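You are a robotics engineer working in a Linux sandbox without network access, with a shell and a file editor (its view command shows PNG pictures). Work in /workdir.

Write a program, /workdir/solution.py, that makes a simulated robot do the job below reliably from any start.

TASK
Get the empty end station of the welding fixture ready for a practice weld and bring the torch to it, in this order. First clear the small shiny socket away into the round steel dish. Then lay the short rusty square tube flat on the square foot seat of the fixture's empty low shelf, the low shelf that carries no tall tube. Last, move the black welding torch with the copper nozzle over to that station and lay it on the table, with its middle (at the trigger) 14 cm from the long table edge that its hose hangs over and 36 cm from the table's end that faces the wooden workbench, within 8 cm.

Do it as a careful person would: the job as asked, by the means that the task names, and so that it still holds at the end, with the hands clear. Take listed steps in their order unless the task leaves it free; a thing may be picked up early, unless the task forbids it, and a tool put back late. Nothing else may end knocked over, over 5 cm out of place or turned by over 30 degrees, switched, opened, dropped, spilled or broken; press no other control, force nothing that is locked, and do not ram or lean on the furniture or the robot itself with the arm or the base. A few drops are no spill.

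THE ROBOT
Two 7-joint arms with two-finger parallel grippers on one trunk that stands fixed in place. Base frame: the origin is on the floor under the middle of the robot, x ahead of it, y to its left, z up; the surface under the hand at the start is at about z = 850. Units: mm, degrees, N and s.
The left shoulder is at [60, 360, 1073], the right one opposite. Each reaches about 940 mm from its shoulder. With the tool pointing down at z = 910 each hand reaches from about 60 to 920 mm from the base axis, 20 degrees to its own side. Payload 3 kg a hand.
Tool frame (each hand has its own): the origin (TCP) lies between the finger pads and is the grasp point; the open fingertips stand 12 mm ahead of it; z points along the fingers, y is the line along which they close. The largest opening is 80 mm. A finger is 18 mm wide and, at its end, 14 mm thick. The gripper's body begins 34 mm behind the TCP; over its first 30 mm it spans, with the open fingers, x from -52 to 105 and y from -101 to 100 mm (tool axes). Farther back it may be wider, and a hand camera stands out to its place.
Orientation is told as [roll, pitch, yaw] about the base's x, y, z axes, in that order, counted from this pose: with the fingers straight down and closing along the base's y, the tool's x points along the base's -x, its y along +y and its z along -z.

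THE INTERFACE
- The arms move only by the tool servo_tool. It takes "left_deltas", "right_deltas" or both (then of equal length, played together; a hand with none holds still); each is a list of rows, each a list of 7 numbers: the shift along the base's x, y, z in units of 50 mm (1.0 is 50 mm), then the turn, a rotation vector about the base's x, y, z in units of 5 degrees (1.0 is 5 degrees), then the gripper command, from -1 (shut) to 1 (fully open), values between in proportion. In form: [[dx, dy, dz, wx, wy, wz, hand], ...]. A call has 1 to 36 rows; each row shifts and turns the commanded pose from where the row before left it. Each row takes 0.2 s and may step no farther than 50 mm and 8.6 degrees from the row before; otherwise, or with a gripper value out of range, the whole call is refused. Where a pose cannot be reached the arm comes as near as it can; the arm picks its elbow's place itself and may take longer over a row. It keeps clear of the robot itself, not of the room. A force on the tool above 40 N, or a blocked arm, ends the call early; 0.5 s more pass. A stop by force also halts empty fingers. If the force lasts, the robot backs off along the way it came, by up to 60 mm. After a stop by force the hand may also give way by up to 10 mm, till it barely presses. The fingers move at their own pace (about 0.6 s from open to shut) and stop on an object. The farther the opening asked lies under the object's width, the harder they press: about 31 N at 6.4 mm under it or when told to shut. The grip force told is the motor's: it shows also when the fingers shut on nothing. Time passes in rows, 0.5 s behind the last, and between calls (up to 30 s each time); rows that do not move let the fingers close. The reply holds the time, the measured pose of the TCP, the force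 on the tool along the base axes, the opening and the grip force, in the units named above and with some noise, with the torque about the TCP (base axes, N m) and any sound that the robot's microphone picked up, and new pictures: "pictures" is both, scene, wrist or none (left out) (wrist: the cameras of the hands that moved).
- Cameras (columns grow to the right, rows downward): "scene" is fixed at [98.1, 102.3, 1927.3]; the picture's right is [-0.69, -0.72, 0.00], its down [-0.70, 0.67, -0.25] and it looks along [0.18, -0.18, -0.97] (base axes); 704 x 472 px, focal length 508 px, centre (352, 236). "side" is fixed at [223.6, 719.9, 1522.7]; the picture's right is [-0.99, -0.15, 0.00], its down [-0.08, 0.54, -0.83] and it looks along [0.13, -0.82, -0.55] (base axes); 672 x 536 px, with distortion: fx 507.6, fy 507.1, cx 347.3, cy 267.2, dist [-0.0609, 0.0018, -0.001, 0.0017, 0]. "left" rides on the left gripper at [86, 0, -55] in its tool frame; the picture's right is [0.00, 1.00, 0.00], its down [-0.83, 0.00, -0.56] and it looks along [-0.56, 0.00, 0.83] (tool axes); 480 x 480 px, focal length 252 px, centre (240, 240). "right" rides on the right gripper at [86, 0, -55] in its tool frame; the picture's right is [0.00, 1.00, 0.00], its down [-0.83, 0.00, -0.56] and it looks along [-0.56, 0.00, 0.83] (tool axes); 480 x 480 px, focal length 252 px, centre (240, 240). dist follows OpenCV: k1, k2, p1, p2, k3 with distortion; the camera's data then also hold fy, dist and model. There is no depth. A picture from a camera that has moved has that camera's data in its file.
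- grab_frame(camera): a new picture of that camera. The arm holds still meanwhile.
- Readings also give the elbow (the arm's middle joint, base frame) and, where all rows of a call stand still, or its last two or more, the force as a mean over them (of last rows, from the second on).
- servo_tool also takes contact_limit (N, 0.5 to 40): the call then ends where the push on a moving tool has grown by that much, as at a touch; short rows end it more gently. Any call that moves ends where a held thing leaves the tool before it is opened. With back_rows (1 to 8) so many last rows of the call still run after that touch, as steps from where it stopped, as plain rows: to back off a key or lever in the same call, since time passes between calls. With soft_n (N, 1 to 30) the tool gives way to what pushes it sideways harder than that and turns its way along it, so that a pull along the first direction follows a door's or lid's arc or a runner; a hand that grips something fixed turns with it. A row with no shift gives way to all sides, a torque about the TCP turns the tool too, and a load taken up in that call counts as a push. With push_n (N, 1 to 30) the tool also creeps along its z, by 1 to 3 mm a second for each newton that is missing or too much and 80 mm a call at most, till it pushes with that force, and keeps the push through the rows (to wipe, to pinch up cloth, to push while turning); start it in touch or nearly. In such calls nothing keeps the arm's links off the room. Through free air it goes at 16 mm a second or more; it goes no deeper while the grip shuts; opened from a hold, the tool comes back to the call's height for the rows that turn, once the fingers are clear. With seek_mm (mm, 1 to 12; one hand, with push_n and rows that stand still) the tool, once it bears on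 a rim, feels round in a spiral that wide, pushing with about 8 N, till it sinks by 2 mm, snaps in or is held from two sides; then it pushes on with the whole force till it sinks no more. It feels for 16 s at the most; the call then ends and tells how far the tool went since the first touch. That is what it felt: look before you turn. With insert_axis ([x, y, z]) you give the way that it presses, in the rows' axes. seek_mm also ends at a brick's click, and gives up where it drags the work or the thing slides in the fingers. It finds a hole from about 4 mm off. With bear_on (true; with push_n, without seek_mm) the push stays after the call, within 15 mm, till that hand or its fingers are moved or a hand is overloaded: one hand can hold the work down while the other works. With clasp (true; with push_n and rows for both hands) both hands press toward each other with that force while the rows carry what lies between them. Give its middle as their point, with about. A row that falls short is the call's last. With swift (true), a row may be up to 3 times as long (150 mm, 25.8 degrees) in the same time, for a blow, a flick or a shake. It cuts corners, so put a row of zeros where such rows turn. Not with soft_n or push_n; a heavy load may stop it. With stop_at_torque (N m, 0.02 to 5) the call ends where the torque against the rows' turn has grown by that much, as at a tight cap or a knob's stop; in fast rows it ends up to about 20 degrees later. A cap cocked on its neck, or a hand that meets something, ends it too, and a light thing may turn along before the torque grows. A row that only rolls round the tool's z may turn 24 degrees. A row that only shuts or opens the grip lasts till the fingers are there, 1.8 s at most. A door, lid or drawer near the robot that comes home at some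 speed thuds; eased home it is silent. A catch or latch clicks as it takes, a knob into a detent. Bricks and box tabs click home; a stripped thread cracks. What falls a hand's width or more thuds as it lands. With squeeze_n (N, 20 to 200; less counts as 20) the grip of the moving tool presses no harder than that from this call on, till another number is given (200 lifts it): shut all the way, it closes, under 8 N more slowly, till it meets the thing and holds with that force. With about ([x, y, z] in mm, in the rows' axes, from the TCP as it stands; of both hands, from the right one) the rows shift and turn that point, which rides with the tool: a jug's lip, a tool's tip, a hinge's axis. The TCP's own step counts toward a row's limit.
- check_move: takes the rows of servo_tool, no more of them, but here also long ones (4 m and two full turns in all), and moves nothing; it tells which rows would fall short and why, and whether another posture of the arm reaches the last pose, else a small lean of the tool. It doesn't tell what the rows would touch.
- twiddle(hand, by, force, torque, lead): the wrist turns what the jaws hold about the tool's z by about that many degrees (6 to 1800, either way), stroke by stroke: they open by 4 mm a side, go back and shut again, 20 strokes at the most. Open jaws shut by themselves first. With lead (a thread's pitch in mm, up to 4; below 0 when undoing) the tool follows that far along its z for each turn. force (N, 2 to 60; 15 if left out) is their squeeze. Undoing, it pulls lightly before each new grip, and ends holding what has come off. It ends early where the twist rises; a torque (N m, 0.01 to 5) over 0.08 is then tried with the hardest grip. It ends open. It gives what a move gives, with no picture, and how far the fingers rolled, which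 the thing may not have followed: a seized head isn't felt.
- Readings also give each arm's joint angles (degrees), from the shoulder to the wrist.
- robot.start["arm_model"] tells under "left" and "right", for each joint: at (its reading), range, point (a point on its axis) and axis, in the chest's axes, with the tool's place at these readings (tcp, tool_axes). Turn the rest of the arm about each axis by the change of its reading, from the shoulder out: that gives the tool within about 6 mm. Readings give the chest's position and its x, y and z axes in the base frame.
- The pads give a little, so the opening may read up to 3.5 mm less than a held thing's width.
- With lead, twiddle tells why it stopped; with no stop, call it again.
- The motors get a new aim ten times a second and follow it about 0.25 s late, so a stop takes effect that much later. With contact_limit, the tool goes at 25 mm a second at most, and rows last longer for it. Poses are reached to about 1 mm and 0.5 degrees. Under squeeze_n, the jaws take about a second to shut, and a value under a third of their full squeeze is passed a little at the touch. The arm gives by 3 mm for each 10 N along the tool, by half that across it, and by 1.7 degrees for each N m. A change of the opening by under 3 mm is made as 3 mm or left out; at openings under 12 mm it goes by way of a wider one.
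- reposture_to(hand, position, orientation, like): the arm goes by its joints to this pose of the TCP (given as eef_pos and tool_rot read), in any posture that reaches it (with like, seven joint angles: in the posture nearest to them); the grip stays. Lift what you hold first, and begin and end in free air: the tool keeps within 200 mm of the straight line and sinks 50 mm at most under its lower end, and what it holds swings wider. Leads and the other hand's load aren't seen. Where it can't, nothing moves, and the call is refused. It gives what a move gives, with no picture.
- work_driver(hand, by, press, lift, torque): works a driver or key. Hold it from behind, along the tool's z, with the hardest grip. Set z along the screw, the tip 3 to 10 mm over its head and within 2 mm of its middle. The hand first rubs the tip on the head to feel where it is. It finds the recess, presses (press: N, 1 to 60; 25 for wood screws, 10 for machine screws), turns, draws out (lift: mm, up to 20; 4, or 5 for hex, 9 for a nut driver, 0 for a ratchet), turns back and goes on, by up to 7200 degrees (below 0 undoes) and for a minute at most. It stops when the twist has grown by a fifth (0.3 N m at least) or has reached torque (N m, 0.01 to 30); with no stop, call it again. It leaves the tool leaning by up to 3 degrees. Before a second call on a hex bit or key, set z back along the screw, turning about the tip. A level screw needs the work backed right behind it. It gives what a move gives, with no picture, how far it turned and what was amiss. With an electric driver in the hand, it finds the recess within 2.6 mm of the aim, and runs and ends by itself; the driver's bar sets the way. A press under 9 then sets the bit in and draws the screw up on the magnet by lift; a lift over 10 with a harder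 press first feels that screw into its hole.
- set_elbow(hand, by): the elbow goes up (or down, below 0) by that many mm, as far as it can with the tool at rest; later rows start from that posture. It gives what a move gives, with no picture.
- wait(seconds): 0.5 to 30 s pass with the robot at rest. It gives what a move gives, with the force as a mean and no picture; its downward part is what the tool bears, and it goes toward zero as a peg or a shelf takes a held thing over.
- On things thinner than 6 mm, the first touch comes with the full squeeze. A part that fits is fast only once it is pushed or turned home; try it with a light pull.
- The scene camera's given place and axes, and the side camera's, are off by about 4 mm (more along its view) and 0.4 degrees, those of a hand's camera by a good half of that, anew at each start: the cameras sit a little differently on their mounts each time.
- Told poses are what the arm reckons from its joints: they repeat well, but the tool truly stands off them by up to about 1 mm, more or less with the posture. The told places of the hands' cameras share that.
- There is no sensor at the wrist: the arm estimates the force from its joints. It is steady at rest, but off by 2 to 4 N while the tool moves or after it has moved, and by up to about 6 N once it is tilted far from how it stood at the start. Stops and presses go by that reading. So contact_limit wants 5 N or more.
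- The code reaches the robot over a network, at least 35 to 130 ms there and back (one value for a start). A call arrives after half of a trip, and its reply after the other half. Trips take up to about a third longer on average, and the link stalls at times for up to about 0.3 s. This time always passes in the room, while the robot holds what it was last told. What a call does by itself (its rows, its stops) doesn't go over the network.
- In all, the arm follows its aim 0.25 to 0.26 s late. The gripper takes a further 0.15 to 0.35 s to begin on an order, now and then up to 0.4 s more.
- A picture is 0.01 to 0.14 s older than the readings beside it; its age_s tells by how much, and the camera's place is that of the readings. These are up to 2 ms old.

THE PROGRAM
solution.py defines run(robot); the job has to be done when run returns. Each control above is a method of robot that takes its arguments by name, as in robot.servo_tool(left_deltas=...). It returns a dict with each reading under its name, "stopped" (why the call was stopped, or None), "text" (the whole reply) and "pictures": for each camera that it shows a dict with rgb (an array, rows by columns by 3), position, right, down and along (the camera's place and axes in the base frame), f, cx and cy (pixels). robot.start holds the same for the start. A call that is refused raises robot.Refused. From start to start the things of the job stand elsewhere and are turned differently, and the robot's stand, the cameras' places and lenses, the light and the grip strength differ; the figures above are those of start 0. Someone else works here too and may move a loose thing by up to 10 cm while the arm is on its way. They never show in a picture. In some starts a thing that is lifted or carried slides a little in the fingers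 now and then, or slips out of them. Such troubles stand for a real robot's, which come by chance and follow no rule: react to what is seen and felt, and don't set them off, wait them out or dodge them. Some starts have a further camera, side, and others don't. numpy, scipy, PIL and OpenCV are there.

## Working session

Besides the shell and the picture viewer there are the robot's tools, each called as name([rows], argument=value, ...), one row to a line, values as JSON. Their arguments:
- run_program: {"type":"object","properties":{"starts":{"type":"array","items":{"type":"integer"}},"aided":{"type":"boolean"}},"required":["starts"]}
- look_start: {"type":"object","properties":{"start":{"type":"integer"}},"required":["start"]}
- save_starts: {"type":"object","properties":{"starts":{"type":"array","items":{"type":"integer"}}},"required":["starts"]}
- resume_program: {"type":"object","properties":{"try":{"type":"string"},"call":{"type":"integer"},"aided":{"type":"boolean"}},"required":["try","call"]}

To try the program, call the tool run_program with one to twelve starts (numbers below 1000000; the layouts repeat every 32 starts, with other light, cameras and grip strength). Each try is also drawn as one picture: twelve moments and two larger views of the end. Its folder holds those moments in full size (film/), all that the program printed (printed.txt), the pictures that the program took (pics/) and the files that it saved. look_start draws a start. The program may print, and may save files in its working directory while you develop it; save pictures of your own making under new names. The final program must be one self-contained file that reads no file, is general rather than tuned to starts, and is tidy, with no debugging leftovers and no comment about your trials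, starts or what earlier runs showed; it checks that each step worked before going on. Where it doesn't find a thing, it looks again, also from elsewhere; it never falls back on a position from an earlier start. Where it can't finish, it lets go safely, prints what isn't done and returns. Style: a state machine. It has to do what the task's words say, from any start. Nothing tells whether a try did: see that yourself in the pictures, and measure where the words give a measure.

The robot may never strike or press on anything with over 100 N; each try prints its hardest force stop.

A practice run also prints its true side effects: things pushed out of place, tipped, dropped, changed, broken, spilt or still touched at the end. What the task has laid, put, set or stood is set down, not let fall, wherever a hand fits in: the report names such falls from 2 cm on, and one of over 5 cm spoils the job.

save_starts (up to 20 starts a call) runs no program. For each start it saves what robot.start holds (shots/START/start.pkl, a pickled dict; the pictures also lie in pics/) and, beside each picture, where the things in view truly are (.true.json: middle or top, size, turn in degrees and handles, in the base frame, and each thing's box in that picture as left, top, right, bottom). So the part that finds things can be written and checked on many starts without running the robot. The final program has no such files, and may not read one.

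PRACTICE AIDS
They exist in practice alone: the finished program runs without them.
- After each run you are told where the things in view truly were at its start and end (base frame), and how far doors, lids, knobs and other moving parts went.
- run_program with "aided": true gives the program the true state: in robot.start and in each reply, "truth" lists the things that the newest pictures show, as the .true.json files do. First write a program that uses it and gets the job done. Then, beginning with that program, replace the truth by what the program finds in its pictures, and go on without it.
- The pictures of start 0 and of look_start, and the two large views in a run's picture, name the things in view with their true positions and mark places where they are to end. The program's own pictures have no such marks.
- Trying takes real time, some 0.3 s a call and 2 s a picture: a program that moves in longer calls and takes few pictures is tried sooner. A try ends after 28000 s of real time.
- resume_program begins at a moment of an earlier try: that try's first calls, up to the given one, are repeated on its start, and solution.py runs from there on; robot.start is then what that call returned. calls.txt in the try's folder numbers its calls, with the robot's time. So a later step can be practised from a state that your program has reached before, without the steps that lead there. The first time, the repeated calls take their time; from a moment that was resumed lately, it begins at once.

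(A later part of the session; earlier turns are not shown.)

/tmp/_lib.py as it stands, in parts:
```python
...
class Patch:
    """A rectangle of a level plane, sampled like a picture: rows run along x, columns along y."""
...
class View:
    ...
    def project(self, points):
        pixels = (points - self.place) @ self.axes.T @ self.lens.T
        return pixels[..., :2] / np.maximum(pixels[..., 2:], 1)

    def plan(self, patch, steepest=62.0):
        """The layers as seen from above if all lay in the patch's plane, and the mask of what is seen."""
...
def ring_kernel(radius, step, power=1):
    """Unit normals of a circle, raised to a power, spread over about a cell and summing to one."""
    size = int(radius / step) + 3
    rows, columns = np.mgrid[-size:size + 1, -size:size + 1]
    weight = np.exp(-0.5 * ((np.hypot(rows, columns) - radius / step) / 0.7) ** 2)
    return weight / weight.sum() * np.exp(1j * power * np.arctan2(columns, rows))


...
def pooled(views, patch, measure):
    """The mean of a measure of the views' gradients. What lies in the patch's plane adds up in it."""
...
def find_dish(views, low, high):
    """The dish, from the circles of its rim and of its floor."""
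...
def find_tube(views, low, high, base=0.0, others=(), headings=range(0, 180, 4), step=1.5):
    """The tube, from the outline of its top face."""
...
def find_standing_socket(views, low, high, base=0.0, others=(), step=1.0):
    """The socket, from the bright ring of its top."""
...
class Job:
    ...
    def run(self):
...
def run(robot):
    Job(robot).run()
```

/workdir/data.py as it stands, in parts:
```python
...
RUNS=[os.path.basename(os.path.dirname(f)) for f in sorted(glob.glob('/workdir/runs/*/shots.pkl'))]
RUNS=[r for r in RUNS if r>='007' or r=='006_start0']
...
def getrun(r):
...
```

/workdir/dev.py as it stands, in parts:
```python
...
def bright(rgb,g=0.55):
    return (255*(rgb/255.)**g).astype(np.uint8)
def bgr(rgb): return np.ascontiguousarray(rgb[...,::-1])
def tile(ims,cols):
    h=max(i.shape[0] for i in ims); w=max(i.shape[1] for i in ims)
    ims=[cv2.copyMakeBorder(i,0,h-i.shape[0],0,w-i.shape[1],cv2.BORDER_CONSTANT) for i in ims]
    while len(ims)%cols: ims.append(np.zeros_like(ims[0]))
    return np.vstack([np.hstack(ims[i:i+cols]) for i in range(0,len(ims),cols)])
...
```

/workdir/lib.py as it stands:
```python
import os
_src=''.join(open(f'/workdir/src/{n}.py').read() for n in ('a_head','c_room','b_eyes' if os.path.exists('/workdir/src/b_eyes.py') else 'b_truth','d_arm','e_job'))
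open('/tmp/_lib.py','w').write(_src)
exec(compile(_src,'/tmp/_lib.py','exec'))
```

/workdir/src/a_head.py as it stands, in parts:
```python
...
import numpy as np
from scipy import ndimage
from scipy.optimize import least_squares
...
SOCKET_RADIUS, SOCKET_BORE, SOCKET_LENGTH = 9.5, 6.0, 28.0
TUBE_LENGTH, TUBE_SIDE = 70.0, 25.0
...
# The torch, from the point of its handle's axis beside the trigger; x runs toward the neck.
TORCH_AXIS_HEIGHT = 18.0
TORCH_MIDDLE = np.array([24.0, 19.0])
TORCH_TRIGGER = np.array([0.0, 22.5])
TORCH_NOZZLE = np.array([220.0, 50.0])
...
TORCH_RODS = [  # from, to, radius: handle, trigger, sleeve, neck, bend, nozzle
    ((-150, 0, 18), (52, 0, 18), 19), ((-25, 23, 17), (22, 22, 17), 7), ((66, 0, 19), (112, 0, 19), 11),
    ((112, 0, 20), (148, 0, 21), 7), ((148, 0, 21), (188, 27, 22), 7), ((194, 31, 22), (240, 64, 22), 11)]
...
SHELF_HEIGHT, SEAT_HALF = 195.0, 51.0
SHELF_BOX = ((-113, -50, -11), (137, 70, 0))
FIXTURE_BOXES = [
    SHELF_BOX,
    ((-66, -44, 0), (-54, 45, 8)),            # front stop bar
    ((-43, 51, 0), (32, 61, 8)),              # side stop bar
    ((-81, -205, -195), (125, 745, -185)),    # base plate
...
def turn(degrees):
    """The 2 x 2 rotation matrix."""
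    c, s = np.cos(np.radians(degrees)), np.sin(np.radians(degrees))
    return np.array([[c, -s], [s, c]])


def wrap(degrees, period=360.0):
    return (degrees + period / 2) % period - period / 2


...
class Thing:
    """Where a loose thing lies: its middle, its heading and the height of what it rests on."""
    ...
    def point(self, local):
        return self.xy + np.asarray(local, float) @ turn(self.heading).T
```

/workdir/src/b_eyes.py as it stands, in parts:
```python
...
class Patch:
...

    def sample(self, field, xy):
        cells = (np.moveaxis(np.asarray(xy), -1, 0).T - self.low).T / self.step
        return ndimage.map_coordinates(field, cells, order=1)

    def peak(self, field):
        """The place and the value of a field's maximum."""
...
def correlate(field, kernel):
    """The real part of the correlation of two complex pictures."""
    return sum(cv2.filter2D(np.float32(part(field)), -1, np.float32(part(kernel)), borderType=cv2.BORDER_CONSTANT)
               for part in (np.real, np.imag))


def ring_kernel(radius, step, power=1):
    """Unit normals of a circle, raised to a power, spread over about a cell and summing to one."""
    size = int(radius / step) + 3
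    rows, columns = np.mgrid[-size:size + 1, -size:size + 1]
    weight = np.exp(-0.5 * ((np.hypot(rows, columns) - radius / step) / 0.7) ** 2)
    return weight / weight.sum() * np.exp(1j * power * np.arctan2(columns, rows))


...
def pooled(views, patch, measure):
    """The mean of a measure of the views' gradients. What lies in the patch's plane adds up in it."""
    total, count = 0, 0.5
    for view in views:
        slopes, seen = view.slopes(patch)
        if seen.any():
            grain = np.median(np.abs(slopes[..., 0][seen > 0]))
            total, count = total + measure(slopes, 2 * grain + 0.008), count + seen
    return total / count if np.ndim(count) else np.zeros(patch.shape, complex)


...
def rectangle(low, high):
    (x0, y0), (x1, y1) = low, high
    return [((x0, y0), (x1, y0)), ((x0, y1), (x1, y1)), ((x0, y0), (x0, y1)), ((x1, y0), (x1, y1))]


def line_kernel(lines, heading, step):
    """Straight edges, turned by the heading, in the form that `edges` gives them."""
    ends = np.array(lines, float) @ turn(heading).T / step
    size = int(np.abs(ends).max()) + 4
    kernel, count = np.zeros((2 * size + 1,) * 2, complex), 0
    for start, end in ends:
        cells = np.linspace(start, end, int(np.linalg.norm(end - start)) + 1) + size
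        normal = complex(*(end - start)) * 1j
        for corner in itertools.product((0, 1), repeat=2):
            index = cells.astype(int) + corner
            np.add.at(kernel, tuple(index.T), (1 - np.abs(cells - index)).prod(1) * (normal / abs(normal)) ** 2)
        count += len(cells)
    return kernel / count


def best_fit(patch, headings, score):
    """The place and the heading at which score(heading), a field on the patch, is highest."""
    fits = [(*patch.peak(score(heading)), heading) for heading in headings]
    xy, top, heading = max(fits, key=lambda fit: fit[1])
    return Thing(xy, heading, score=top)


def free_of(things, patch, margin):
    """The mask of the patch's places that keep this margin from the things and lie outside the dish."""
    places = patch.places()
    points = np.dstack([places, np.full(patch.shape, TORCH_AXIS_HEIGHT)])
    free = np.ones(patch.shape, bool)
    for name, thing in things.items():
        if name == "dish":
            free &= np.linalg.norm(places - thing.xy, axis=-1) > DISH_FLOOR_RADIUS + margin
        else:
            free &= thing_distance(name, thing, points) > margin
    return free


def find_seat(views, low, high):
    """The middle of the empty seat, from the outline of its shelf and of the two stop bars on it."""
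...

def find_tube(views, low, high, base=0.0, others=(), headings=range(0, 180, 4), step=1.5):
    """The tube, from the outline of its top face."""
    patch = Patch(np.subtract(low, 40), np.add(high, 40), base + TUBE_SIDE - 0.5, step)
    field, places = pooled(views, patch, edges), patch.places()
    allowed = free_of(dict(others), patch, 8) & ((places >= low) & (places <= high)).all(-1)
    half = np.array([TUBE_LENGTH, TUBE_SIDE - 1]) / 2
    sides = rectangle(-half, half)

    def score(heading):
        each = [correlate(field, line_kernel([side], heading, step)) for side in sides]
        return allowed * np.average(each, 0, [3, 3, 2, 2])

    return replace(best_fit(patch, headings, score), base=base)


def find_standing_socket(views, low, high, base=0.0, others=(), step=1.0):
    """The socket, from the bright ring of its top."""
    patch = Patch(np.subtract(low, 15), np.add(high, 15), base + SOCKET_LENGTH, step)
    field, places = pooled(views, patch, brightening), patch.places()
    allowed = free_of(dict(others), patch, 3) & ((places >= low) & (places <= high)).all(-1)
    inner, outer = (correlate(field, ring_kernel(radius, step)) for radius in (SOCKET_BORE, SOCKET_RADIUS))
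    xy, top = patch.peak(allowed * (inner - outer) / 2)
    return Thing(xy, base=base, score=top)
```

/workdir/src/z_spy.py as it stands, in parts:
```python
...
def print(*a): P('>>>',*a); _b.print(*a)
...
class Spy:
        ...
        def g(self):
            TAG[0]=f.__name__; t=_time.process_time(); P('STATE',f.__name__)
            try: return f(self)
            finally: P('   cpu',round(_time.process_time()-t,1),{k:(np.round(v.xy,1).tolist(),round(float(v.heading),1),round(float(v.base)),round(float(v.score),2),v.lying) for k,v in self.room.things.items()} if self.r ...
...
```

```bash
cd /workdir && kill -- -$(cat /tmp/bash_jobs.1000/045bd40447e9/pid); cat > t_prof.py <<'EOF'
from data import *
import cProfile,pstats
S,G=getrun(RUNS[1]); g=[x for x in G if x[0]['tag']=='survey'][0]; V=[s['view'] for s in g[:6]]; T=g[5]['T']
LOW,HIGH=(0,0),(315,600); oth={'dish':T['dish'],'torch':T['torch']}
def go():
    find_dish(V,LOW,HIGH); find_tube(V,LOW,HIGH,0,oth); find_standing_socket(V,LOW,HIGH,0,oth)
cProfile.run('go()','/tmp/p'); pstats.Stats('/tmp/p').sort_stats('tottime').print_stats(8)
EOF
timeout 200 python t_prof.py | tail -16
```

```text
         19656 function calls (19648 primitive calls) in 17.687 seconds

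   Ordered by: internal time
   List reduced from 163 to 8 due to restriction <8>

   ncalls  tottime  percall  cumtime  percall filename:lineno(function)
      368   16.234    0.044   16.234    0.044 {filter2D}
       12    0.242    0.020    0.331    0.028 /tmp/_lib.py:167(rod_distance)
      552    0.139    0.000   16.376    0.030 /tmp/_lib.py:376(<genexpr>)
     1333    0.128    0.000    0.128    0.000 {method 'reduce' of 'numpy.ufunc' objects}
        2    0.127    0.064    0.466    0.233 /tmp/_lib.py:173(thing_distance)
       48    0.094    0.002    0.094    0.002 {warpPerspective}
       18    0.078    0.004    0.078    0.004 /tmp/_lib.py:485(edges)
      184    0.059    0.000   16.434    0.089 {built-in method builtins.sum}
```

```bash
cd /workdir && python - <<'EOF'
p='/workdir/src/b_eyes.py'; s=open(p).read()
a=s.index("    return sum(cv2.filter2D"); b=s.index("def ring_kernel")
s=s[:a]+"""    return signal.fftconvolve(np.complex64(field), np.complex64(kernel[::-1, ::-1].conj()), "same").real


"""+s[b:]
a=s.index("        normal = complex(*(end - start)) * 1j"); b=s.index("def best_fit")
s=s[:a]+"""        normal, weight = complex(*(end - start)) * 1j, len(cells) ** -0.5
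        for corner in itertools.product((0, 1), repeat=2):
            index = cells.astype(int) + corner
            share = (1 - np.abs(cells - index)).prod(1)
            np.add.at(kernel, tuple(index.T), weight * share * (normal / abs(normal)) ** 2)
        count += weight * len(cells)
    return kernel / count


"""+s[b:]
a=s.index("    sides = rectangle(-half, half)"); b=s.index("def find_standing_socket")
s=s[:a]+"""    sides = rectangle(-half, half)
    tube = best_fit(patch, headings, lambda heading: allowed * correlate(field, line_kernel(sides, heading, step)))
    return replace(tube, base=base)


"""+s[b:]
open(p,'w').write(s)
EOF
sed -i 's/from scipy import ndimage/from scipy import ndimage, signal/' src/a_head.py; timeout 500 python -u t_find.py
```

```text
006_start0 seat 0.44  1.6 0.19 0.24 0.31  2.9 [ 2.8 -0.8]
   9 dish 0.54  0.4 0.20 | tube 0.50  0.6   1 0.31 | so 0.56  0.2 0.15 | in dish (0.06)
   19 dish 0.55  0.2 0.20 | tube 0.51  0.4   1 0.31 | so           0.13 | in dish 0.30  0.5
   29 dish 0.56  0.3 0.20 | tube               0.29 | so           0.13 | in dish 0.29  0.5
   40 dish 0.55  0.5 0.20 | tube               0.33 | so           0.13 | in dish 0.30  0.5
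   time 9.6
007_start35 seat 0.37  3.4 0.14 0.25 0.31  1.9 [ 1.9 -0.2]
   9 dish 0.58  0.9 0.21 | tube 0.61  0.2  -1 0.33 | so 0.50  0.6 0.22 | in dish (0.06)
   20 dish 0.59  0.9 0.22 | tube 0.61  0.5  -1 0.35 | so           0.20 | in dish 0.37  0.5
   30 dish 0.59  0.7 0.22 | tube               0.33 | so           0.21 | in dish 0.35  0.7
   41 dish 0.57  0.8 0.20 | tube               0.36 | so           0.19 | in dish 0.36  0.6
   time 9.3
007_start39 seat 0.46  2.1 0.17 0.30 0.31  2.1 [ 2.1 -0.2]
   9 dish 0.56  0.7 0.21 | tube 0.58  0.4  -1 0.31 | so 0.67  0.2 0.19 | in dish (0.09)
   time 3.2
007_start4 seat 0.42  1.5 0.17 0.23 0.29  2.6 [ 2.4 -0.9]
   9 dish 0.56  0.3 0.19 | tube 0.58  0.3  -1 0.30 | so 0.42  0.2 0.24 | in dish (0.07)
   20 dish 0.56  0.2 0.20 | tube 0.59  0.4  -1 0.30 | so           0.24 | in dish 0.30  0.3
   30 dish 0.56  0.3 0.20 | tube               0.29 | so           0.24 | in dish 0.30  0.3
   41 dish 0.55  0.1 0.19 | tube               0.32 | so           0.24 | in dish 0.32  0.6
   time 9.1
007_start41 seat 0.47  3.4 0.16 0.29 0.29  2.2 [ 1.9 -1.2]
   9 dish 0.60  1.6 0.20 | tube 0.60  0.3  -2 0.34 | so 0.52  0.6 0.19 | in dish (0.06)
   18 dish 0.61  1.6 0.20 | tube 0.60  0.3  -2 0.33 | so 0.56  0.4 0.20 | in dish (0.07)
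   29 dish 0.60  1.7 0.20 | tube 0.60  0.4  -2 0.32 | so           0.20 | in dish 0.36  0.2
   39 dish 0.60  1.6 0.20 | tube 0.56  0.6  -2 0.35 | so           0.18 | in dish 0.35  0.2
   49 dish 0.61  1.6 0.21 | tube               0.33 | so           0.20 | in dish 0.36  0.4
   60 dish 0.61  1.7 0.20 | tube               0.37 | so           0.21 | in dish 0.35  0.1
   time 14.4
007_start44 seat 0.42  3.0 0.18 0.23 0.28  2.2 [ 2.1 -0.6]
   9 dish 0.52  0.2 0.19 | tube 0.53  0.4   0 0.31 | so 0.49  0.4 0.20 | in dish (0.07)
   18 dish 0.53  0.4 0.19 | tube 0.55  0.5   0 0.31 | so 0.29  0.2 0.20 | in dish (0.07)
   29 dish 0.53  0.2 0.19 | tube 0.54  0.5   0 0.32 | so           0.20 | in dish 0.27  0.3
   38 dish 0.53  0.2 0.19 | tube 0.54  0.5   0 0.31 | so           0.18 | in dish 0.27  0.5
   47 dish 0.53  0.5 0.20 | tube               0.30 | so           0.19 | in dish 0.28  0.3
   59 dish 0.54  0.3 0.19 | tube               0.30 | so           0.16 | in dish 0.28  0.4
   70 dish 0.54  0.2 0.19 | tube               0.33 | so           0.20 | in dish 0.27  0.4
   time 16.2
007_start47 seat 0.48  6.7 0.18 0.31 0.32  2.0 [ 1.9 -0.6]
   9 dish 0.60  0.6 0.21 | tube 0.63  0.1   0 0.32 | so 0.53  0.4 0.23 | in dish (0.06)
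   18 dish 0.59  0.6 0.21 | tube 0.63  0.1   0 0.30 | so           0.22 | in dish 0.33  0.2
   27 dish 0.60  0.6 0.22 | tube 0.54  0.4   2 0.31 | so           0.22 | in dish 0.31  0.2
   36 dish 0.59  0.7 0.22 | tube 0.54  0.3  -2 0.31 | so           0.22 | in dish 0.33  0.2
   46 dish 0.60  1.1 0.22 | tube               0.31 | so           0.22 | in dish 0.34  0.2
   57 dish 0.58  0.7 0.21 | tube               0.37 | so           0.22 | in dish 0.32  0.2
   time 12.4
007_start56 seat 0.44  4.3 0.18 0.24 0.31  2.5 [ 2.2 -1.2]
   9 dish 0.59  0.5 0.20 | tube 0.60  0.5   1 0.28 | so 0.51  0.3 0.16 | in dish (0.06)
   20 dish 0.59  0.5 0.20 | tube 0.61  0.3   1 0.29 | so           0.16 | in dish 0.32  0.6
   30 dish 0.59  0.7 0.20 | tube               0.29 | so           0.15 | in dish 0.35  0.7
   41 dish 0.58  0.6 0.20 | tube               0.37 | so           0.19 | in dish 0.33  0.8
   time 9.0
007_start63 seat 0.45  1.6 0.19 0.22 0.31  2.6 [ 2.4 -0.9]
   9 dish 0.54  0.4 0.19 | tube 0.63  0.4   1 0.29 | so 0.53  1.0 0.17 | in dish (0.04)
   30 dish 0.54  0.5 0.19 | tube 0.62  0.3   1 0.29 | so 0.40  0.6 0.17 | in dish (0.05)
   41 dish 0.54  0.4 0.20 | tube 0.62  0.3   1 0.31 | so           0.16 | in dish 0.31  0.2
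   50 dish 0.55  0.5 0.19 | tube 0.61  0.5   1 0.29 | so           0.16 | in dish 0.31  0.1
   60 dish 0.55  0.4 0.20 | tube               0.28 | so           0.17 | in dish 0.31  0.2
   71 dish 0.54  0.4 0.19 | tube               0.38 | so           0.19 | in dish 0.32  0.0
   time 13.3
```

```bash
cd /workdir && cat > t_v.py <<'EOF'
from data import *
def show(im,p,k=1,step=20):
    im=cv2.cvtColor(cv2.resize(im,None,fx=k,fy=k),cv2.COLOR_GRAY2BGR); s=k/p.step
    for x in range(int(np.ceil(p.low[0]/step))*step,int(p.low[0]+p.shape[0]*p.step),step): cv2.putText(im,str(x),(0,int((x-p.low[0])*s)+4),0,.35,(0,255,255),1); cv2.line(im,(26,int((x-p.low[0]+p.step/2)*s)),(34,int((x-p.low[0]+p.step/2)*s)),(0,255,255))
    for y in range(int(np.ceil(p.low[1]/step))*step,int(p.low[1]+p.shape[1]*p.step),step): cv2.putText(im,str(y),(int((y-p.low[1])*s)-10,10),0,.35,(0,255,255),1); cv2.line(im,(int((y-p.low[1]+p.step/2)*s),12),(int((y-p.low[1]+p.step/2)*s),20),(0,255,255))
    return im
if __name__=='__main__':
    S,G=getrun('007_start56'); ims=[]
    for idx,z in (((7,8),195),((7,8),203),((1,2),195)):
        p=Patch((265,165),(545,320),z,.5); V=[S[i]['view'] for i in idx]
        L=[v.plan(p) for v in V]; mean=sum(l[...,0]*w for l,w in L)/np.maximum(sum(w for l,w in L),1)
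        ims.append(show(np.clip((mean-3)*130,0,255).astype(np.uint8),p,1.5))
    top=np.hstack(ims)
    S,G=getrun('007_start44'); V=[s['view'] for s in S[18:24]]
    p=Patch((-20,-20),(330,600),25,1.5); a=show(np.clip(np.abs(pooled(V,p,edges))*300,0,255).astype(np.uint8),p,1.7,50)
    p=Patch((-20,-20),(330,600),28,1.); f=pooled(V,p,brightening); b=show(np.clip((correlate(f,ring_kernel(6,1))-correlate(f,ring_kernel(9.5,1)))*400,0,255).astype(np.uint8),p,1.7/1.5,50)
    cv2.imwrite('v/a.png',tile([top,tile([a,b],2)],1)[:1270])
EOF
python t_v.py
```

```text
(no output)
```

View /workdir/v/a.png

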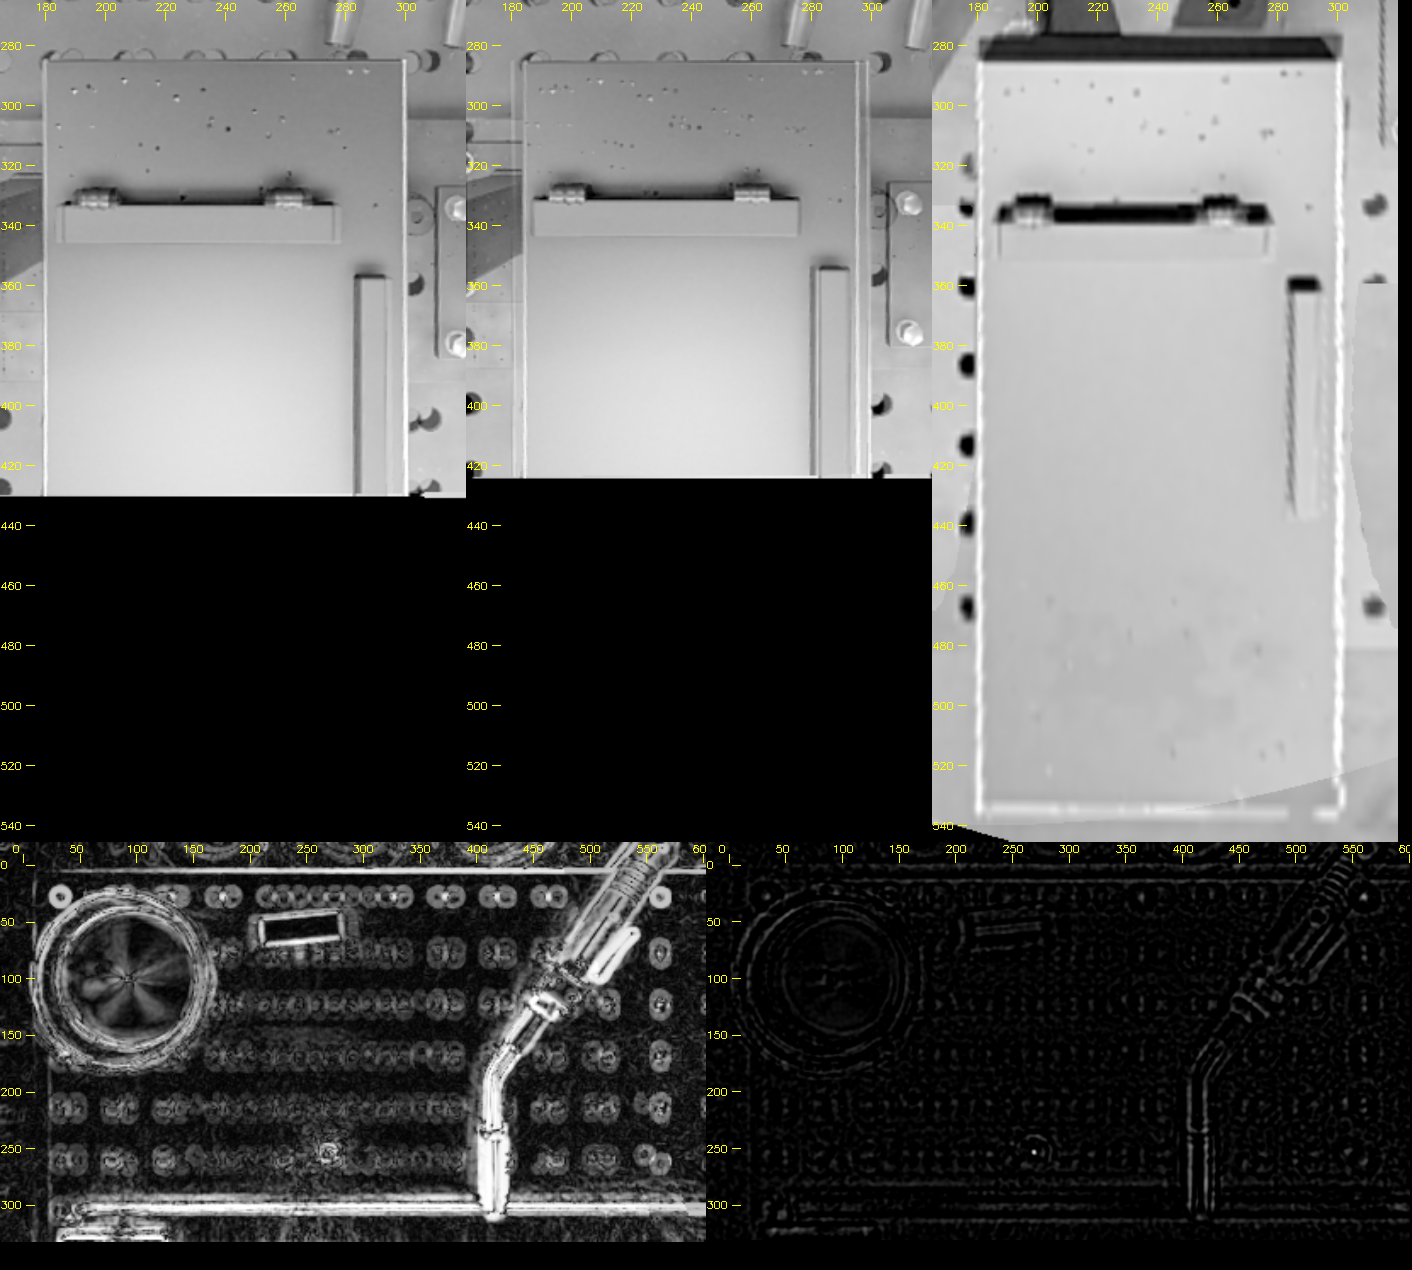

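```bash
cd /workdir && python - <<'EOF'
p='/workdir/src/a_head.py'; s=open(p).read()
s=s.replace("SHELF_BOX = ((-113, -50, -11), (137, 70, 0))","SHELF_BOX = ((-111, -51, -11), (139, 69, 0))")
s=s.replace("((-66, -44, 0), (-54, 45, 8)),","((-64, -45, 0), (-52, 44, 8)),").replace("((-43, 51, 0), (32, 61, 8)), ","((-41, 50, 0), (34, 60, 8)), ")
open(p,'w').write(s)
p='/workdir/src/b_eyes.py'; s=open(p).read()
a=s.index("def find_tube"); 
s=s[:a]+'''def find_box(views, low, high, size, z, others, headings, step):
    """The best outline of a level rectangle at this height; each of its four sides must show."""
    patch = Patch(np.subtract(low, size[0] / 2 + 5), np.add(high, size[0] / 2 + 5), z, step)
    field = pooled(views, patch, edges)
    allowed = free_of(others, patch, 6) & patch.within(low, high)
    sides = rectangle(np.multiply(size, -0.5), np.multiply(size, 0.5))

    def score(heading):
        each = [correlate(field, line_kernel([side], heading, step)) for side in sides]
        return allowed * np.sqrt(np.maximum(each, 0)).mean(0) ** 2

    return best_fit(patch, headings, score)


def find_tube(views, low, high, base, others, headings=range(0, 180, 4), step=1.5):
    """The tube, from the outline of its top face."""
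    size = (TUBE_LENGTH, TUBE_SIDE - 1)
    return replace(find_box(views, low, high, size, base + TUBE_SIDE - 0.5, others, headings, step), base=base)


def find_standing_socket(views, low, high, base, others, step=1.0):
    """The socket, from the bright ring of its top."""
    patch = Patch(np.subtract(low, 15), np.add(high, 15), base + SOCKET_LENGTH, step)
    field = pooled(views, patch, brightening)
    allowed = free_of(others, patch, 3) & patch.within(low, high)
    inner, outer = (correlate(field, ring_kernel(radius, step)) for radius in (SOCKET_BORE, SOCKET_RADIUS))
    xy, top = patch.peak(allowed * (inner - outer) / 2)
    return Thing(xy, base=base, score=top)


def red_bars(views, low, high):
    """Longish red or copper things at the torch's height, each with its length as its score."""
    patch = Patch(low, high, TORCH_AXIS_HEIGHT + 4)
    plans = [view.plan(patch, steepest=70) for view in views]
    red = sum((layers[..., 1] > 0.22) * seen for layers, seen in plans)
    labels, count = ndimage.label(red > 0.5 * np.maximum(sum(seen for _, seen in plans), 1))
    bars = []
    for label in range(1, count + 1):
        places = patch.places()[labels == label]
        if len(places) > 150:
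            spreads, axes = np.linalg.eigh(np.cov(places.T))
            heading = np.degrees(np.arctan2(axes[1, 1], axes[0, 1]))
            bars.append(Thing(places.mean(0), heading, score=np.sqrt(12 * spreads[1])))
    return [bar for bar in bars if 35 < bar.score < 85]


def find_torch(views, low, high):
    """The torch, from its red trigger and its copper nozzle."""
    span = TORCH_NOZZLE - TORCH_TRIGGER
    best = Thing(np.zeros(2))
    for trigger, nozzle in itertools.permutations(red_bars(views, low, high), 2):
        seen = nozzle.xy - trigger.xy
        heading = wrap(np.degrees(np.arctan2(seen[1], seen[0]) - np.arctan2(span[1], span[0])))
        misfit = max(abs(np.linalg.norm(seen) - np.linalg.norm(span)), abs(wrap(trigger.heading - heading, 180)),
                     abs(wrap(nozzle.heading - heading - TORCH_BEND, 180)))
        if 1 - misfit / 30 > best.score:
            origin = (trigger.xy + nozzle.xy - turn(heading) @ (TORCH_TRIGGER + TORCH_NOZZLE)) / 2
            best = Thing(origin, heading, score=1 - misfit / 30)
    return best
'''
s=s.replace("""    def sample(self""","""    def within(self, low, high):
        places = self.places()
        return ((places >= low) & (places <= high)).all(-1)

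    def sample(self""")
s=s.replace("""    places = patch.places()
    xy, top = patch.peak(score * ((places >= low) & (places <= high)).all(-1))""","""    xy, top = patch.peak(score * patch.within(low, high))""")
s=s.replace("total, count = 0, 0.5","total, count = 0, 0.25 * len(views)")
open(p,'w').write(s)
EOF
sed -i 's/^TORCH_AXIS_HEIGHT = 18.0/TORCH_AXIS_HEIGHT, TORCH_BEND = 18.0, 35.0/' src/a_head.py
cat > t_find.py <<'EOF'
from data import *
import sys
def f(t,T,h=False): return '%.2f %4.1f'%(t.score,np.linalg.norm(t.xy-T.xy))+(' %3.0f'%wrap(t.heading-T.heading,180) if h else '')
LOW,HIGH=(0,0),(315,600)
for r in RUNS[int(sys.argv[1])::2]:
    S,G=getrun(r); t0=time.time()
    seat=Thing(np.array([396.,232]))
    b=find_seat([s['view'] for s in S[7:9]],(376,212),(416,252))
    print(r,'seat',f(b,seat),(b.xy-seat.xy).round(1))
    gs=[x for x in G if x[0]['tag']=='survey']
    for g in (gs[0],gs[-1]):
        V=[s['view'] for s in g[:6]]; T=g[5]['T']
        oth={'dish':T['dish'],'torch':T['torch']}
        to=find_torch(V,(-60,0),(360,750))
        tu=find_tube(V,LOW,HIGH,0,oth)
        so=find_standing_socket(V,LOW,HIGH,0,oth)
        print('  ',g[0]['i'],'torch',f(to,T['torch']),((to.xy-T['torch'].xy)@turn(to.heading)).round(1),round(to.heading-T['torch'].heading,1),'| tube',f(tu,T['tube'],1) if T['tube'].base<50 else '(%.2f)'%tu.score,'| so',f(so,T['socket']) if T['socket'].base<5 else '(%.2f)'%so.score)
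    for g in [x for x in G if x[0]['tag'].startswith('pick') and len(x)==3]:
        name=g[0]['tag'][5:]; out=[]
        for ss in (g[:2],g[2:]):
            V=[s['view'] for s in ss]; T=ss[0]['T'][name]; oth={k:v for k,v in ss[0]['T'].items() if k in('dish','torch')}
            if name=='torch':
                xy=T.point(TORCH_TRIGGER); out.append([(((b.xy-xy)@turn(T.heading)).round(1).tolist(),round(wrap(b.heading-T.heading,180)),round(b.score)) for b in red_bars(V,xy-60,xy+60)])
            elif name=='tube':
                fn=lambda xy,h: find_tube(V,xy-20,xy+20,T.base,oth,h+np.arange(-12,13,2),1.)
                out.append(f(fn(T.xy,T.heading),T,1)+' (%.2f %.2f)'%(fn(T.point((0,40)),T.heading).score,fn(T.point((45,0)),T.heading).score))
            else:
                fn=lambda xy: find_standing_socket(V,xy-20,xy+20,0,oth)
                out.append(f(fn(T.xy),T)+' (%.2f %.2f)'%(fn(T.xy+[0,35]).score,fn(T.xy-[35,0]).score))
        print('     ',g[0]['i'],name,*out,sep=' | ')
EOF
(timeout 550 python -u t_find.py 0 > /tmp/c1.txt 2>&1 & timeout 550 python -u t_find.py 1 > /tmp/c2.txt 2>&1; wait); cat /tmp/c1.txt /tmp/c2.txt
```

```text
006_start0 seat 0.31  1.0 [0.9 0.4]
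   9 torch 0.92  2.1 [-1.   1.9] -0.2 | tube 0.42  0.5   1 | so 0.48  0.2
   40 torch 0.92  2.7 [-1.6  2.2] -0.3 | tube (0.19) | so (0.09)
      | 15 | socket | 0.45  0.6 (0.15 0.12) | 0.15  0.8 (0.05 0.14)
      | 25 | tube | 0.49  0.7   0 (0.16 0.15) | 0.28  0.7   0 (0.09 0.23)
      | 37 | torch | [([-1.0, 1.4], -3, 55)] | [([4.4, 0.7], -1, 43)]
007_start39 seat 0.32  0.9 [0.2 0.9]
   9 torch 0.90  2.4 [-0.8  2.3] -0.2 | tube 0.49  0.4  -1 | so 0.54  0.2
   9 torch 0.90  2.4 [-0.8  2.3] -0.2 | tube 0.49  0.4  -1 | so 0.54  0.2
      | 15 | socket | 0.56  1.2 (0.12 0.10) | 0.13  1.6 (0.02 0.14)
007_start41 seat 0.29  0.2 [-0.1  0.1]
   9 torch 0.92  3.0 [-2.1  2.1] -0.6 | tube 0.49  0.3   2 | so 0.44  0.6
   60 torch 0.91  3.1 [-2.2  2.2] -0.4 | tube (0.33) | so (0.12)
      | 15 | socket | 0.53  0.3 (0.11 0.13) | 0.00 21.4 (0.00 0.13)
      | 24 | socket | 0.52  0.7 (0.08 0.09) | 0.14  1.3 (0.12 0.14)
      | 35 | tube | 0.61  0.2   0 (0.16 0.18) | 0.17  1.0   0 (0.07 0.13)
      | 45 | tube | 0.48  0.3   0 (0.14 0.15) | 0.32  0.5   0 (0.08 0.15)
      | 57 | torch | [([-1.9, 1.7], -3, 55)] | [([3.7, 0.9], 1, 41)]
007_start47 seat 0.32  0.5 [0.  0.5]
   9 torch 0.90  2.7 [-0.5  2.7] -0.3 | tube 0.53  0.3   0 | so 0.46  0.4
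   57 torch 0.91  2.7 [-1.1  2.5] -0.2 | tube (0.33) | so (0.13)
      | 15 | socket | 0.56  0.3 (0.11 0.12) | 0.09  0.8 (0.05 0.15)
      | 24 | tube | 0.56  0.5   2 (0.15 0.11) | 0.27  0.9   0 (0.06 0.15)
      | 33 | tube | 0.51  1.0   0 (0.16 0.14) | 0.28  1.1   0 (0.09 0.14)
      | 42 | tube | 0.48  1.1   0 (0.12 0.12) | 0.28  0.6   0 (0.09 0.15)
      | 54 | torch | [([-0.6, 1.9], -3, 55)] | [([6.5, 1.4], 0, 38)]
007_start63 seat 0.32  0.5 [0.4 0.3]
   9 torch 0.91  1.9 [-0.7  1.7] 0.1 | tube 0.53  0.5   1 | so 0.46  1.0
   71 torch 0.92  2.5 [-1.7  1.8] 0.0 | tube (0.33) | so (0.11)
      | 27 | socket | 0.33  0.5 (0.10 0.09) | 0.32  0.8 (0.06 0.16)
      | 36 | socket | 0.30  1.1 (0.10 0.11) | 0.35  1.3 (0.07 0.16)
      | 47 | tube | 0.54  0.7   2 (0.13 0.20) | 0.32  0.7   0 (0.10 0.09)
      | 56 | tube | 0.55  1.1   2 (0.15 0.20) | 0.31  0.5   0 (0.10 0.09)
      | 68 | torch | [([-1.6, 1.2], -2, 55)] | [([3.3, 0.2], -1, 45)]
007_start35 seat 0.31  0.9 [-0.2  0.9]
   9 torch 0.93  2.6 [-0.9  2.5] -0.2 | tube 0.49  0.2  -1 | so 0.43  0.6
   41 torch 0.92  3.4 [-1.9  2.9] -0.3 | tube (0.31) | so (0.11)
      | 15 | socket | 0.61  0.6 (0.11 0.10) | 0.18  1.1 (0.04 0.14)
      | 26 | tube | 0.57  1.1   0 (0.15 0.13) | 0.30  0.8   0 (0.10 0.19)
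      | 38 | torch | [([-1.3, 2.5], -3, 55)] | [([5.5, 1.5], 0, 40)]
007_start4 seat 0.30  0.5 [0.4 0.3]
   9 torch 0.91  2.8 [-0.4  2.7] -0.3 | tube 0.49  0.3  -1 | so 0.36  0.2
   41 torch 0.91  2.5 [-0.8  2.4] -0.1 | tube (0.31) | so (0.14)
      | 15 | socket | 0.37  0.9 (0.12 0.16) | 0.00 49.5 (0.00 0.08)
      | 26 | tube | 0.52  1.0   0 (0.12 0.14) | 0.30  0.8   0 (0.08 0.08)
      | 38 | torch | [([-1.0, 2.0], -3, 54)] | [([4.6, 1.5], 0, 42)]
007_start44 seat 0.29  0.6 [0.1 0.6]
   9 torch 0.90  2.7 [-0.4  2.7] -0.3 | tube 0.43  0.5   0 | so 0.43  0.4
   70 torch 0.91  2.6 [-1.4  2.2] -0.4 | tube (0.30) | so (0.12)
      | 15 | socket | 0.48  0.4 (0.10 0.11) | 0.00 49.5 (0.00 0.01)
      | 24 | socket | 0.30  0.4 (0.15 0.14) | 0.00 49.5 (0.00 0.00)
      | 35 | tube | 0.49  0.6   0 (0.17 0.15) | 0.28  3.3   0 (0.16 0.16)
      | 44 | tube | 0.51  1.2   0 (0.14 0.14) | 0.29  3.1   0 (0.16 0.14)
      | 55 | tube | 0.31  0.7   0 (0.16 0.14) | 0.29  0.3   0 (0.12 0.16)
      | 67 | torch | [([-0.4, 2.2], -3, 54)] | [([3.5, 1.7], 0, 43)]
007_start56 seat 0.32  0.3 [0.3 0.2]
   9 torch 0.92  2.3 [-0.1  2.3] 0.1 | tube 0.46  0.6   1 | so 0.43  0.3
   41 torch 0.92  3.2 [-1.7  2.7] -0.4 | tube (0.32) | so (0.11)
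      | 15 | socket | 0.31  0.9 (0.09 0.14) | 0.17  0.8 (0.01 0.10)
      | 26 | tube | 0.58  0.8   0 (0.14 0.17) | 0.29  0.5   0 (0.13 0.20)
      | 38 | torch | [([-1.4, 2.0], -3, 55)] | [([4.2, 1.5], -1, 43)]
```

```bash
cd /workdir && for n in 41 44 4; do echo == $n; grep -A22 -m1 "STATE pick_socket" runs/007_start$n/log.txt | cut -c1-75 | grep -v cpu| grep -v STATE | head -17; done; cat > t_v.py <<'EOF'
from data import *
S,G=getrun('007_start56'); V=[s['view'] for s in S[9:15]]; to=find_torch(V,(-60,0),(360,750))
ims=[]
for z in (18,):
  for idx in ((10,11),):
    xs=np.arange(-160,260,.3); ys=np.arange(90,-40,-.3)
    L=to.point(np.stack(np.broadcast_arrays(xs[None,:],ys[:,None]),-1)); X=np.dstack([L,np.full(L.shape[:2],z)])
    for i in idx:
        uv=S[i]['view'].project(X).astype('f'); im=bgr(bright(cv2.remap(S[i]['pic']['rgb'],uv[...,0],uv[...,1],cv2.INTER_CUBIC),.6))
        for a,b,r in TORCH_RODS:
            a=np.array(a[:2]);b=np.array(b[:2]); n=turn(90)@(b-a)/np.linalg.norm(b-a)*r
            for s in (1,-1): cv2.polylines(im,[np.int32([[(q[0]+160)/.3,(90-q[1])/.3] for q in (a+s*n,b+s*n)])],False,(0,255,0),1)
        ims.append(im)
cv2.imwrite('v/a.png',tile(ims,1))
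for r in ('007_start56','007_start47','007_start41'):
    S,G=getrun(r); g=[x for x in G if x[0]['tag']=='survey'][-1]; V=[s['view'] for s in g[:6]]; T=g[5]['T']
    print(find_tube(V,(0,0),(315,600),0,{'dish':T['dish'],'torch':T['torch']}))
EOF
python t_v.py
```

```text
== 41
   39 60.6 r [463.8, -389.4, 1069.6] [0.1, 11.2, -0.1] w 55.9 F [-2.1, -0.4
   40 63.4 r [370.6, -193.4, 956.6] [0.0, 0.0, 15.0] w 55.9 F [1.7, -2.5, 0
   pic 15
   42 64.9 r [352.0, -124.5, 955.7] [-0.3, 0.0, 15.0] w 55.9 F [-0.5, -2.3,
   pic 16
      truth so [387.0, -229.0, 864.0] 22.0 0
   45 66.5 r [360.7, -159.8, 911.3] [0.3, 0.0, 14.9] w 55.9 F [-0.2, -0.2, 
   46 68.3 r [360.9, -159.7, 911.2] [0.3, 0.0, 14.9] w 46.1 F [0.0, -0.1, 1
   47 71.0 r [361.0, -157.8, 869.5] [-0.2, 0.2, 14.9] w 46.1 F [0.7, -0.8, 
   pic 17
>>> pick_socket: the socket is not between the fingers
   49 72.9 r [360.9, -158.3, 910.9] [-0.2, 0.1, 14.9] w 46.1 F [0.2, 0.9, 0
   50 75.3 r [462.8, -210.3, 1070.9] [0.3, 10.0, 15.2] w 46.1 F [1.1, -0.3,
   51 77.1 r [462.6, -210.3, 1070.9] [0.3, 10.0, 15.1] w 79.9 F [0.9, -0.3,
   52 78.0 r [462.6, -210.3, 1070.9] [0.3, 10.0, 15.1] w 79.9 F [0.9, -0.2,
   53 79.6 r [464.0, -230.2, 1069.7] [0.0, 11.1, -0.1] w 79.9 F [-1.3, -1.5
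   pic 18
== 44
   39 59.9 r [564.1, -240.1, 1069.4] [0.2, 11.1, 0.0] w 56.0 F [-0.3, -0.3,
   40 62.3 r [556.8, -56.8, 1070.0] [-0.2, 0.2, -0.2] w 56.0 F [-0.2, 1.7, 
   41 64.0 r [556.8, -56.3, 955.8] [0.2, -0.1, 0.3] w 56.0 F [-0.8, 0.2, 0.
   pic 15
   43 65.5 r [557.6, 12.8, 955.5] [0.0, 0.0, -0.3] w 56.0 F [0.2, -2.6, -0.
   pic 16
      truth so [603.0, -81.0, 864.0] -157.0 0
   46 67.0 r [555.9, -22.7, 911.3] [0.0, 0.0, 0.5] w 56.0 F [0.5, 4.1, 2.1]
   47 68.8 r [555.9, -22.6, 911.4] [-0.1, 0.0, 0.4] w 45.8 F [0.4, 4.0, 1.9
   48 71.3 r [557.2, -21.3, 869.6] [-0.1, 0.0, -0.1] w 45.8 F [-0.2, -0.4, 
   pic 17
>>> pick_socket: the socket is not between the fingers
   50 73.2 r [557.2, -21.1, 911.5] [-0.1, 0.0, -0.1] w 45.8 F [1.5, 1.8, -2
   51 75.4 r [557.0, -21.5, 1071.3] [0.0, 0.0, -0.1] w 45.8 F [0.3, -0.6, -
   52 76.7 r [565.2, -79.8, 1070.3] [0.3, 9.9, 0.0] w 45.8 F [0.1, 0.8, -0.
   53 78.5 r [565.3, -79.7, 1070.3] [0.3, 9.9, 0.0] w 80.1 F [0.6, 0.8, -0.
   54 79.3 r [565.3, -79.8, 1070.3] [0.3, 9.9, 0.0] w 80.1 F [0.5, 0.7, -0.
== 4
   39 60.2 r [563.9, -240.1, 1069.4] [-0.3, 11.2, -0.2] w 56.0 F [-0.1, 0.1
   40 61.5 r [515.9, -239.7, 1069.3] [0.2, 11.1, -0.1] w 56.0 F [0.3, 1.3, 
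   41 63.4 r [516.7, -173.6, 1069.4] [-0.3, -14.0, 0.3] w 56.0 F [1.4, 0.7,
   42 65.6 r [515.6, -174.5, 915.9] [0.1, -14.0, -0.2] w 56.0 F [0.1, 0.0, 
   43 67.0 r [586.7, -174.7, 916.0] [0.1, -13.9, -0.2] w 56.0 F [-1.5, 1.0,
   pic 15
   45 68.2 r [584.8, -143.1, 915.8] [0.1, -14.1, 0.2] w 56.0 F [0.8, -0.1, 
   pic 16
   48 69.6 r [586.5, -159.0, 911.9] [0.2, -14.1, -0.2] w 56.0 F [0.4, 0.7, 
   49 71.4 r [586.5, -159.1, 911.6] [0.1, -14.1, -0.2] w 46.0 F [0.4, 0.3, 
   50 73.9 r [586.5, -158.9, 868.2] [-0.4, -14.1, -0.1] w 46.0 F [0.5, 1.4,
   pic 17
   52 75.8 r [586.3, -159.0, 868.3] [-0.4, -14.1, 0.4] w 18.6 F [0.6, 1.8, 
      truth so [585.0, -159.0, 907.0] 99.0 1
   53 77.5 r [585.9, -159.2, 911.3] [0.1, -13.6, -0.2] w 18.6 F [0.2, 0.4, 
      truth so [431.0, -256.0, 946.0] 100.0 0
   55 80.4 r [431.2, -256.0, 950.3] [0.0, -14.3, 0.0] w 18.6 F [0.1, 0.6, -
Thing(xy=array([270.67107611, 244.20624977]), heading=4, base=0, score=0.321042537689209, lying=False)
Thing(xy=array([270.36698176, 244.21402693]), heading=4, base=0, score=0.3307381570339203, lying=False)
Thing(xy=array([268.20848933, 242.72492398]), heading=4, base=0, score=0.32960614562034607, lying=False)
```

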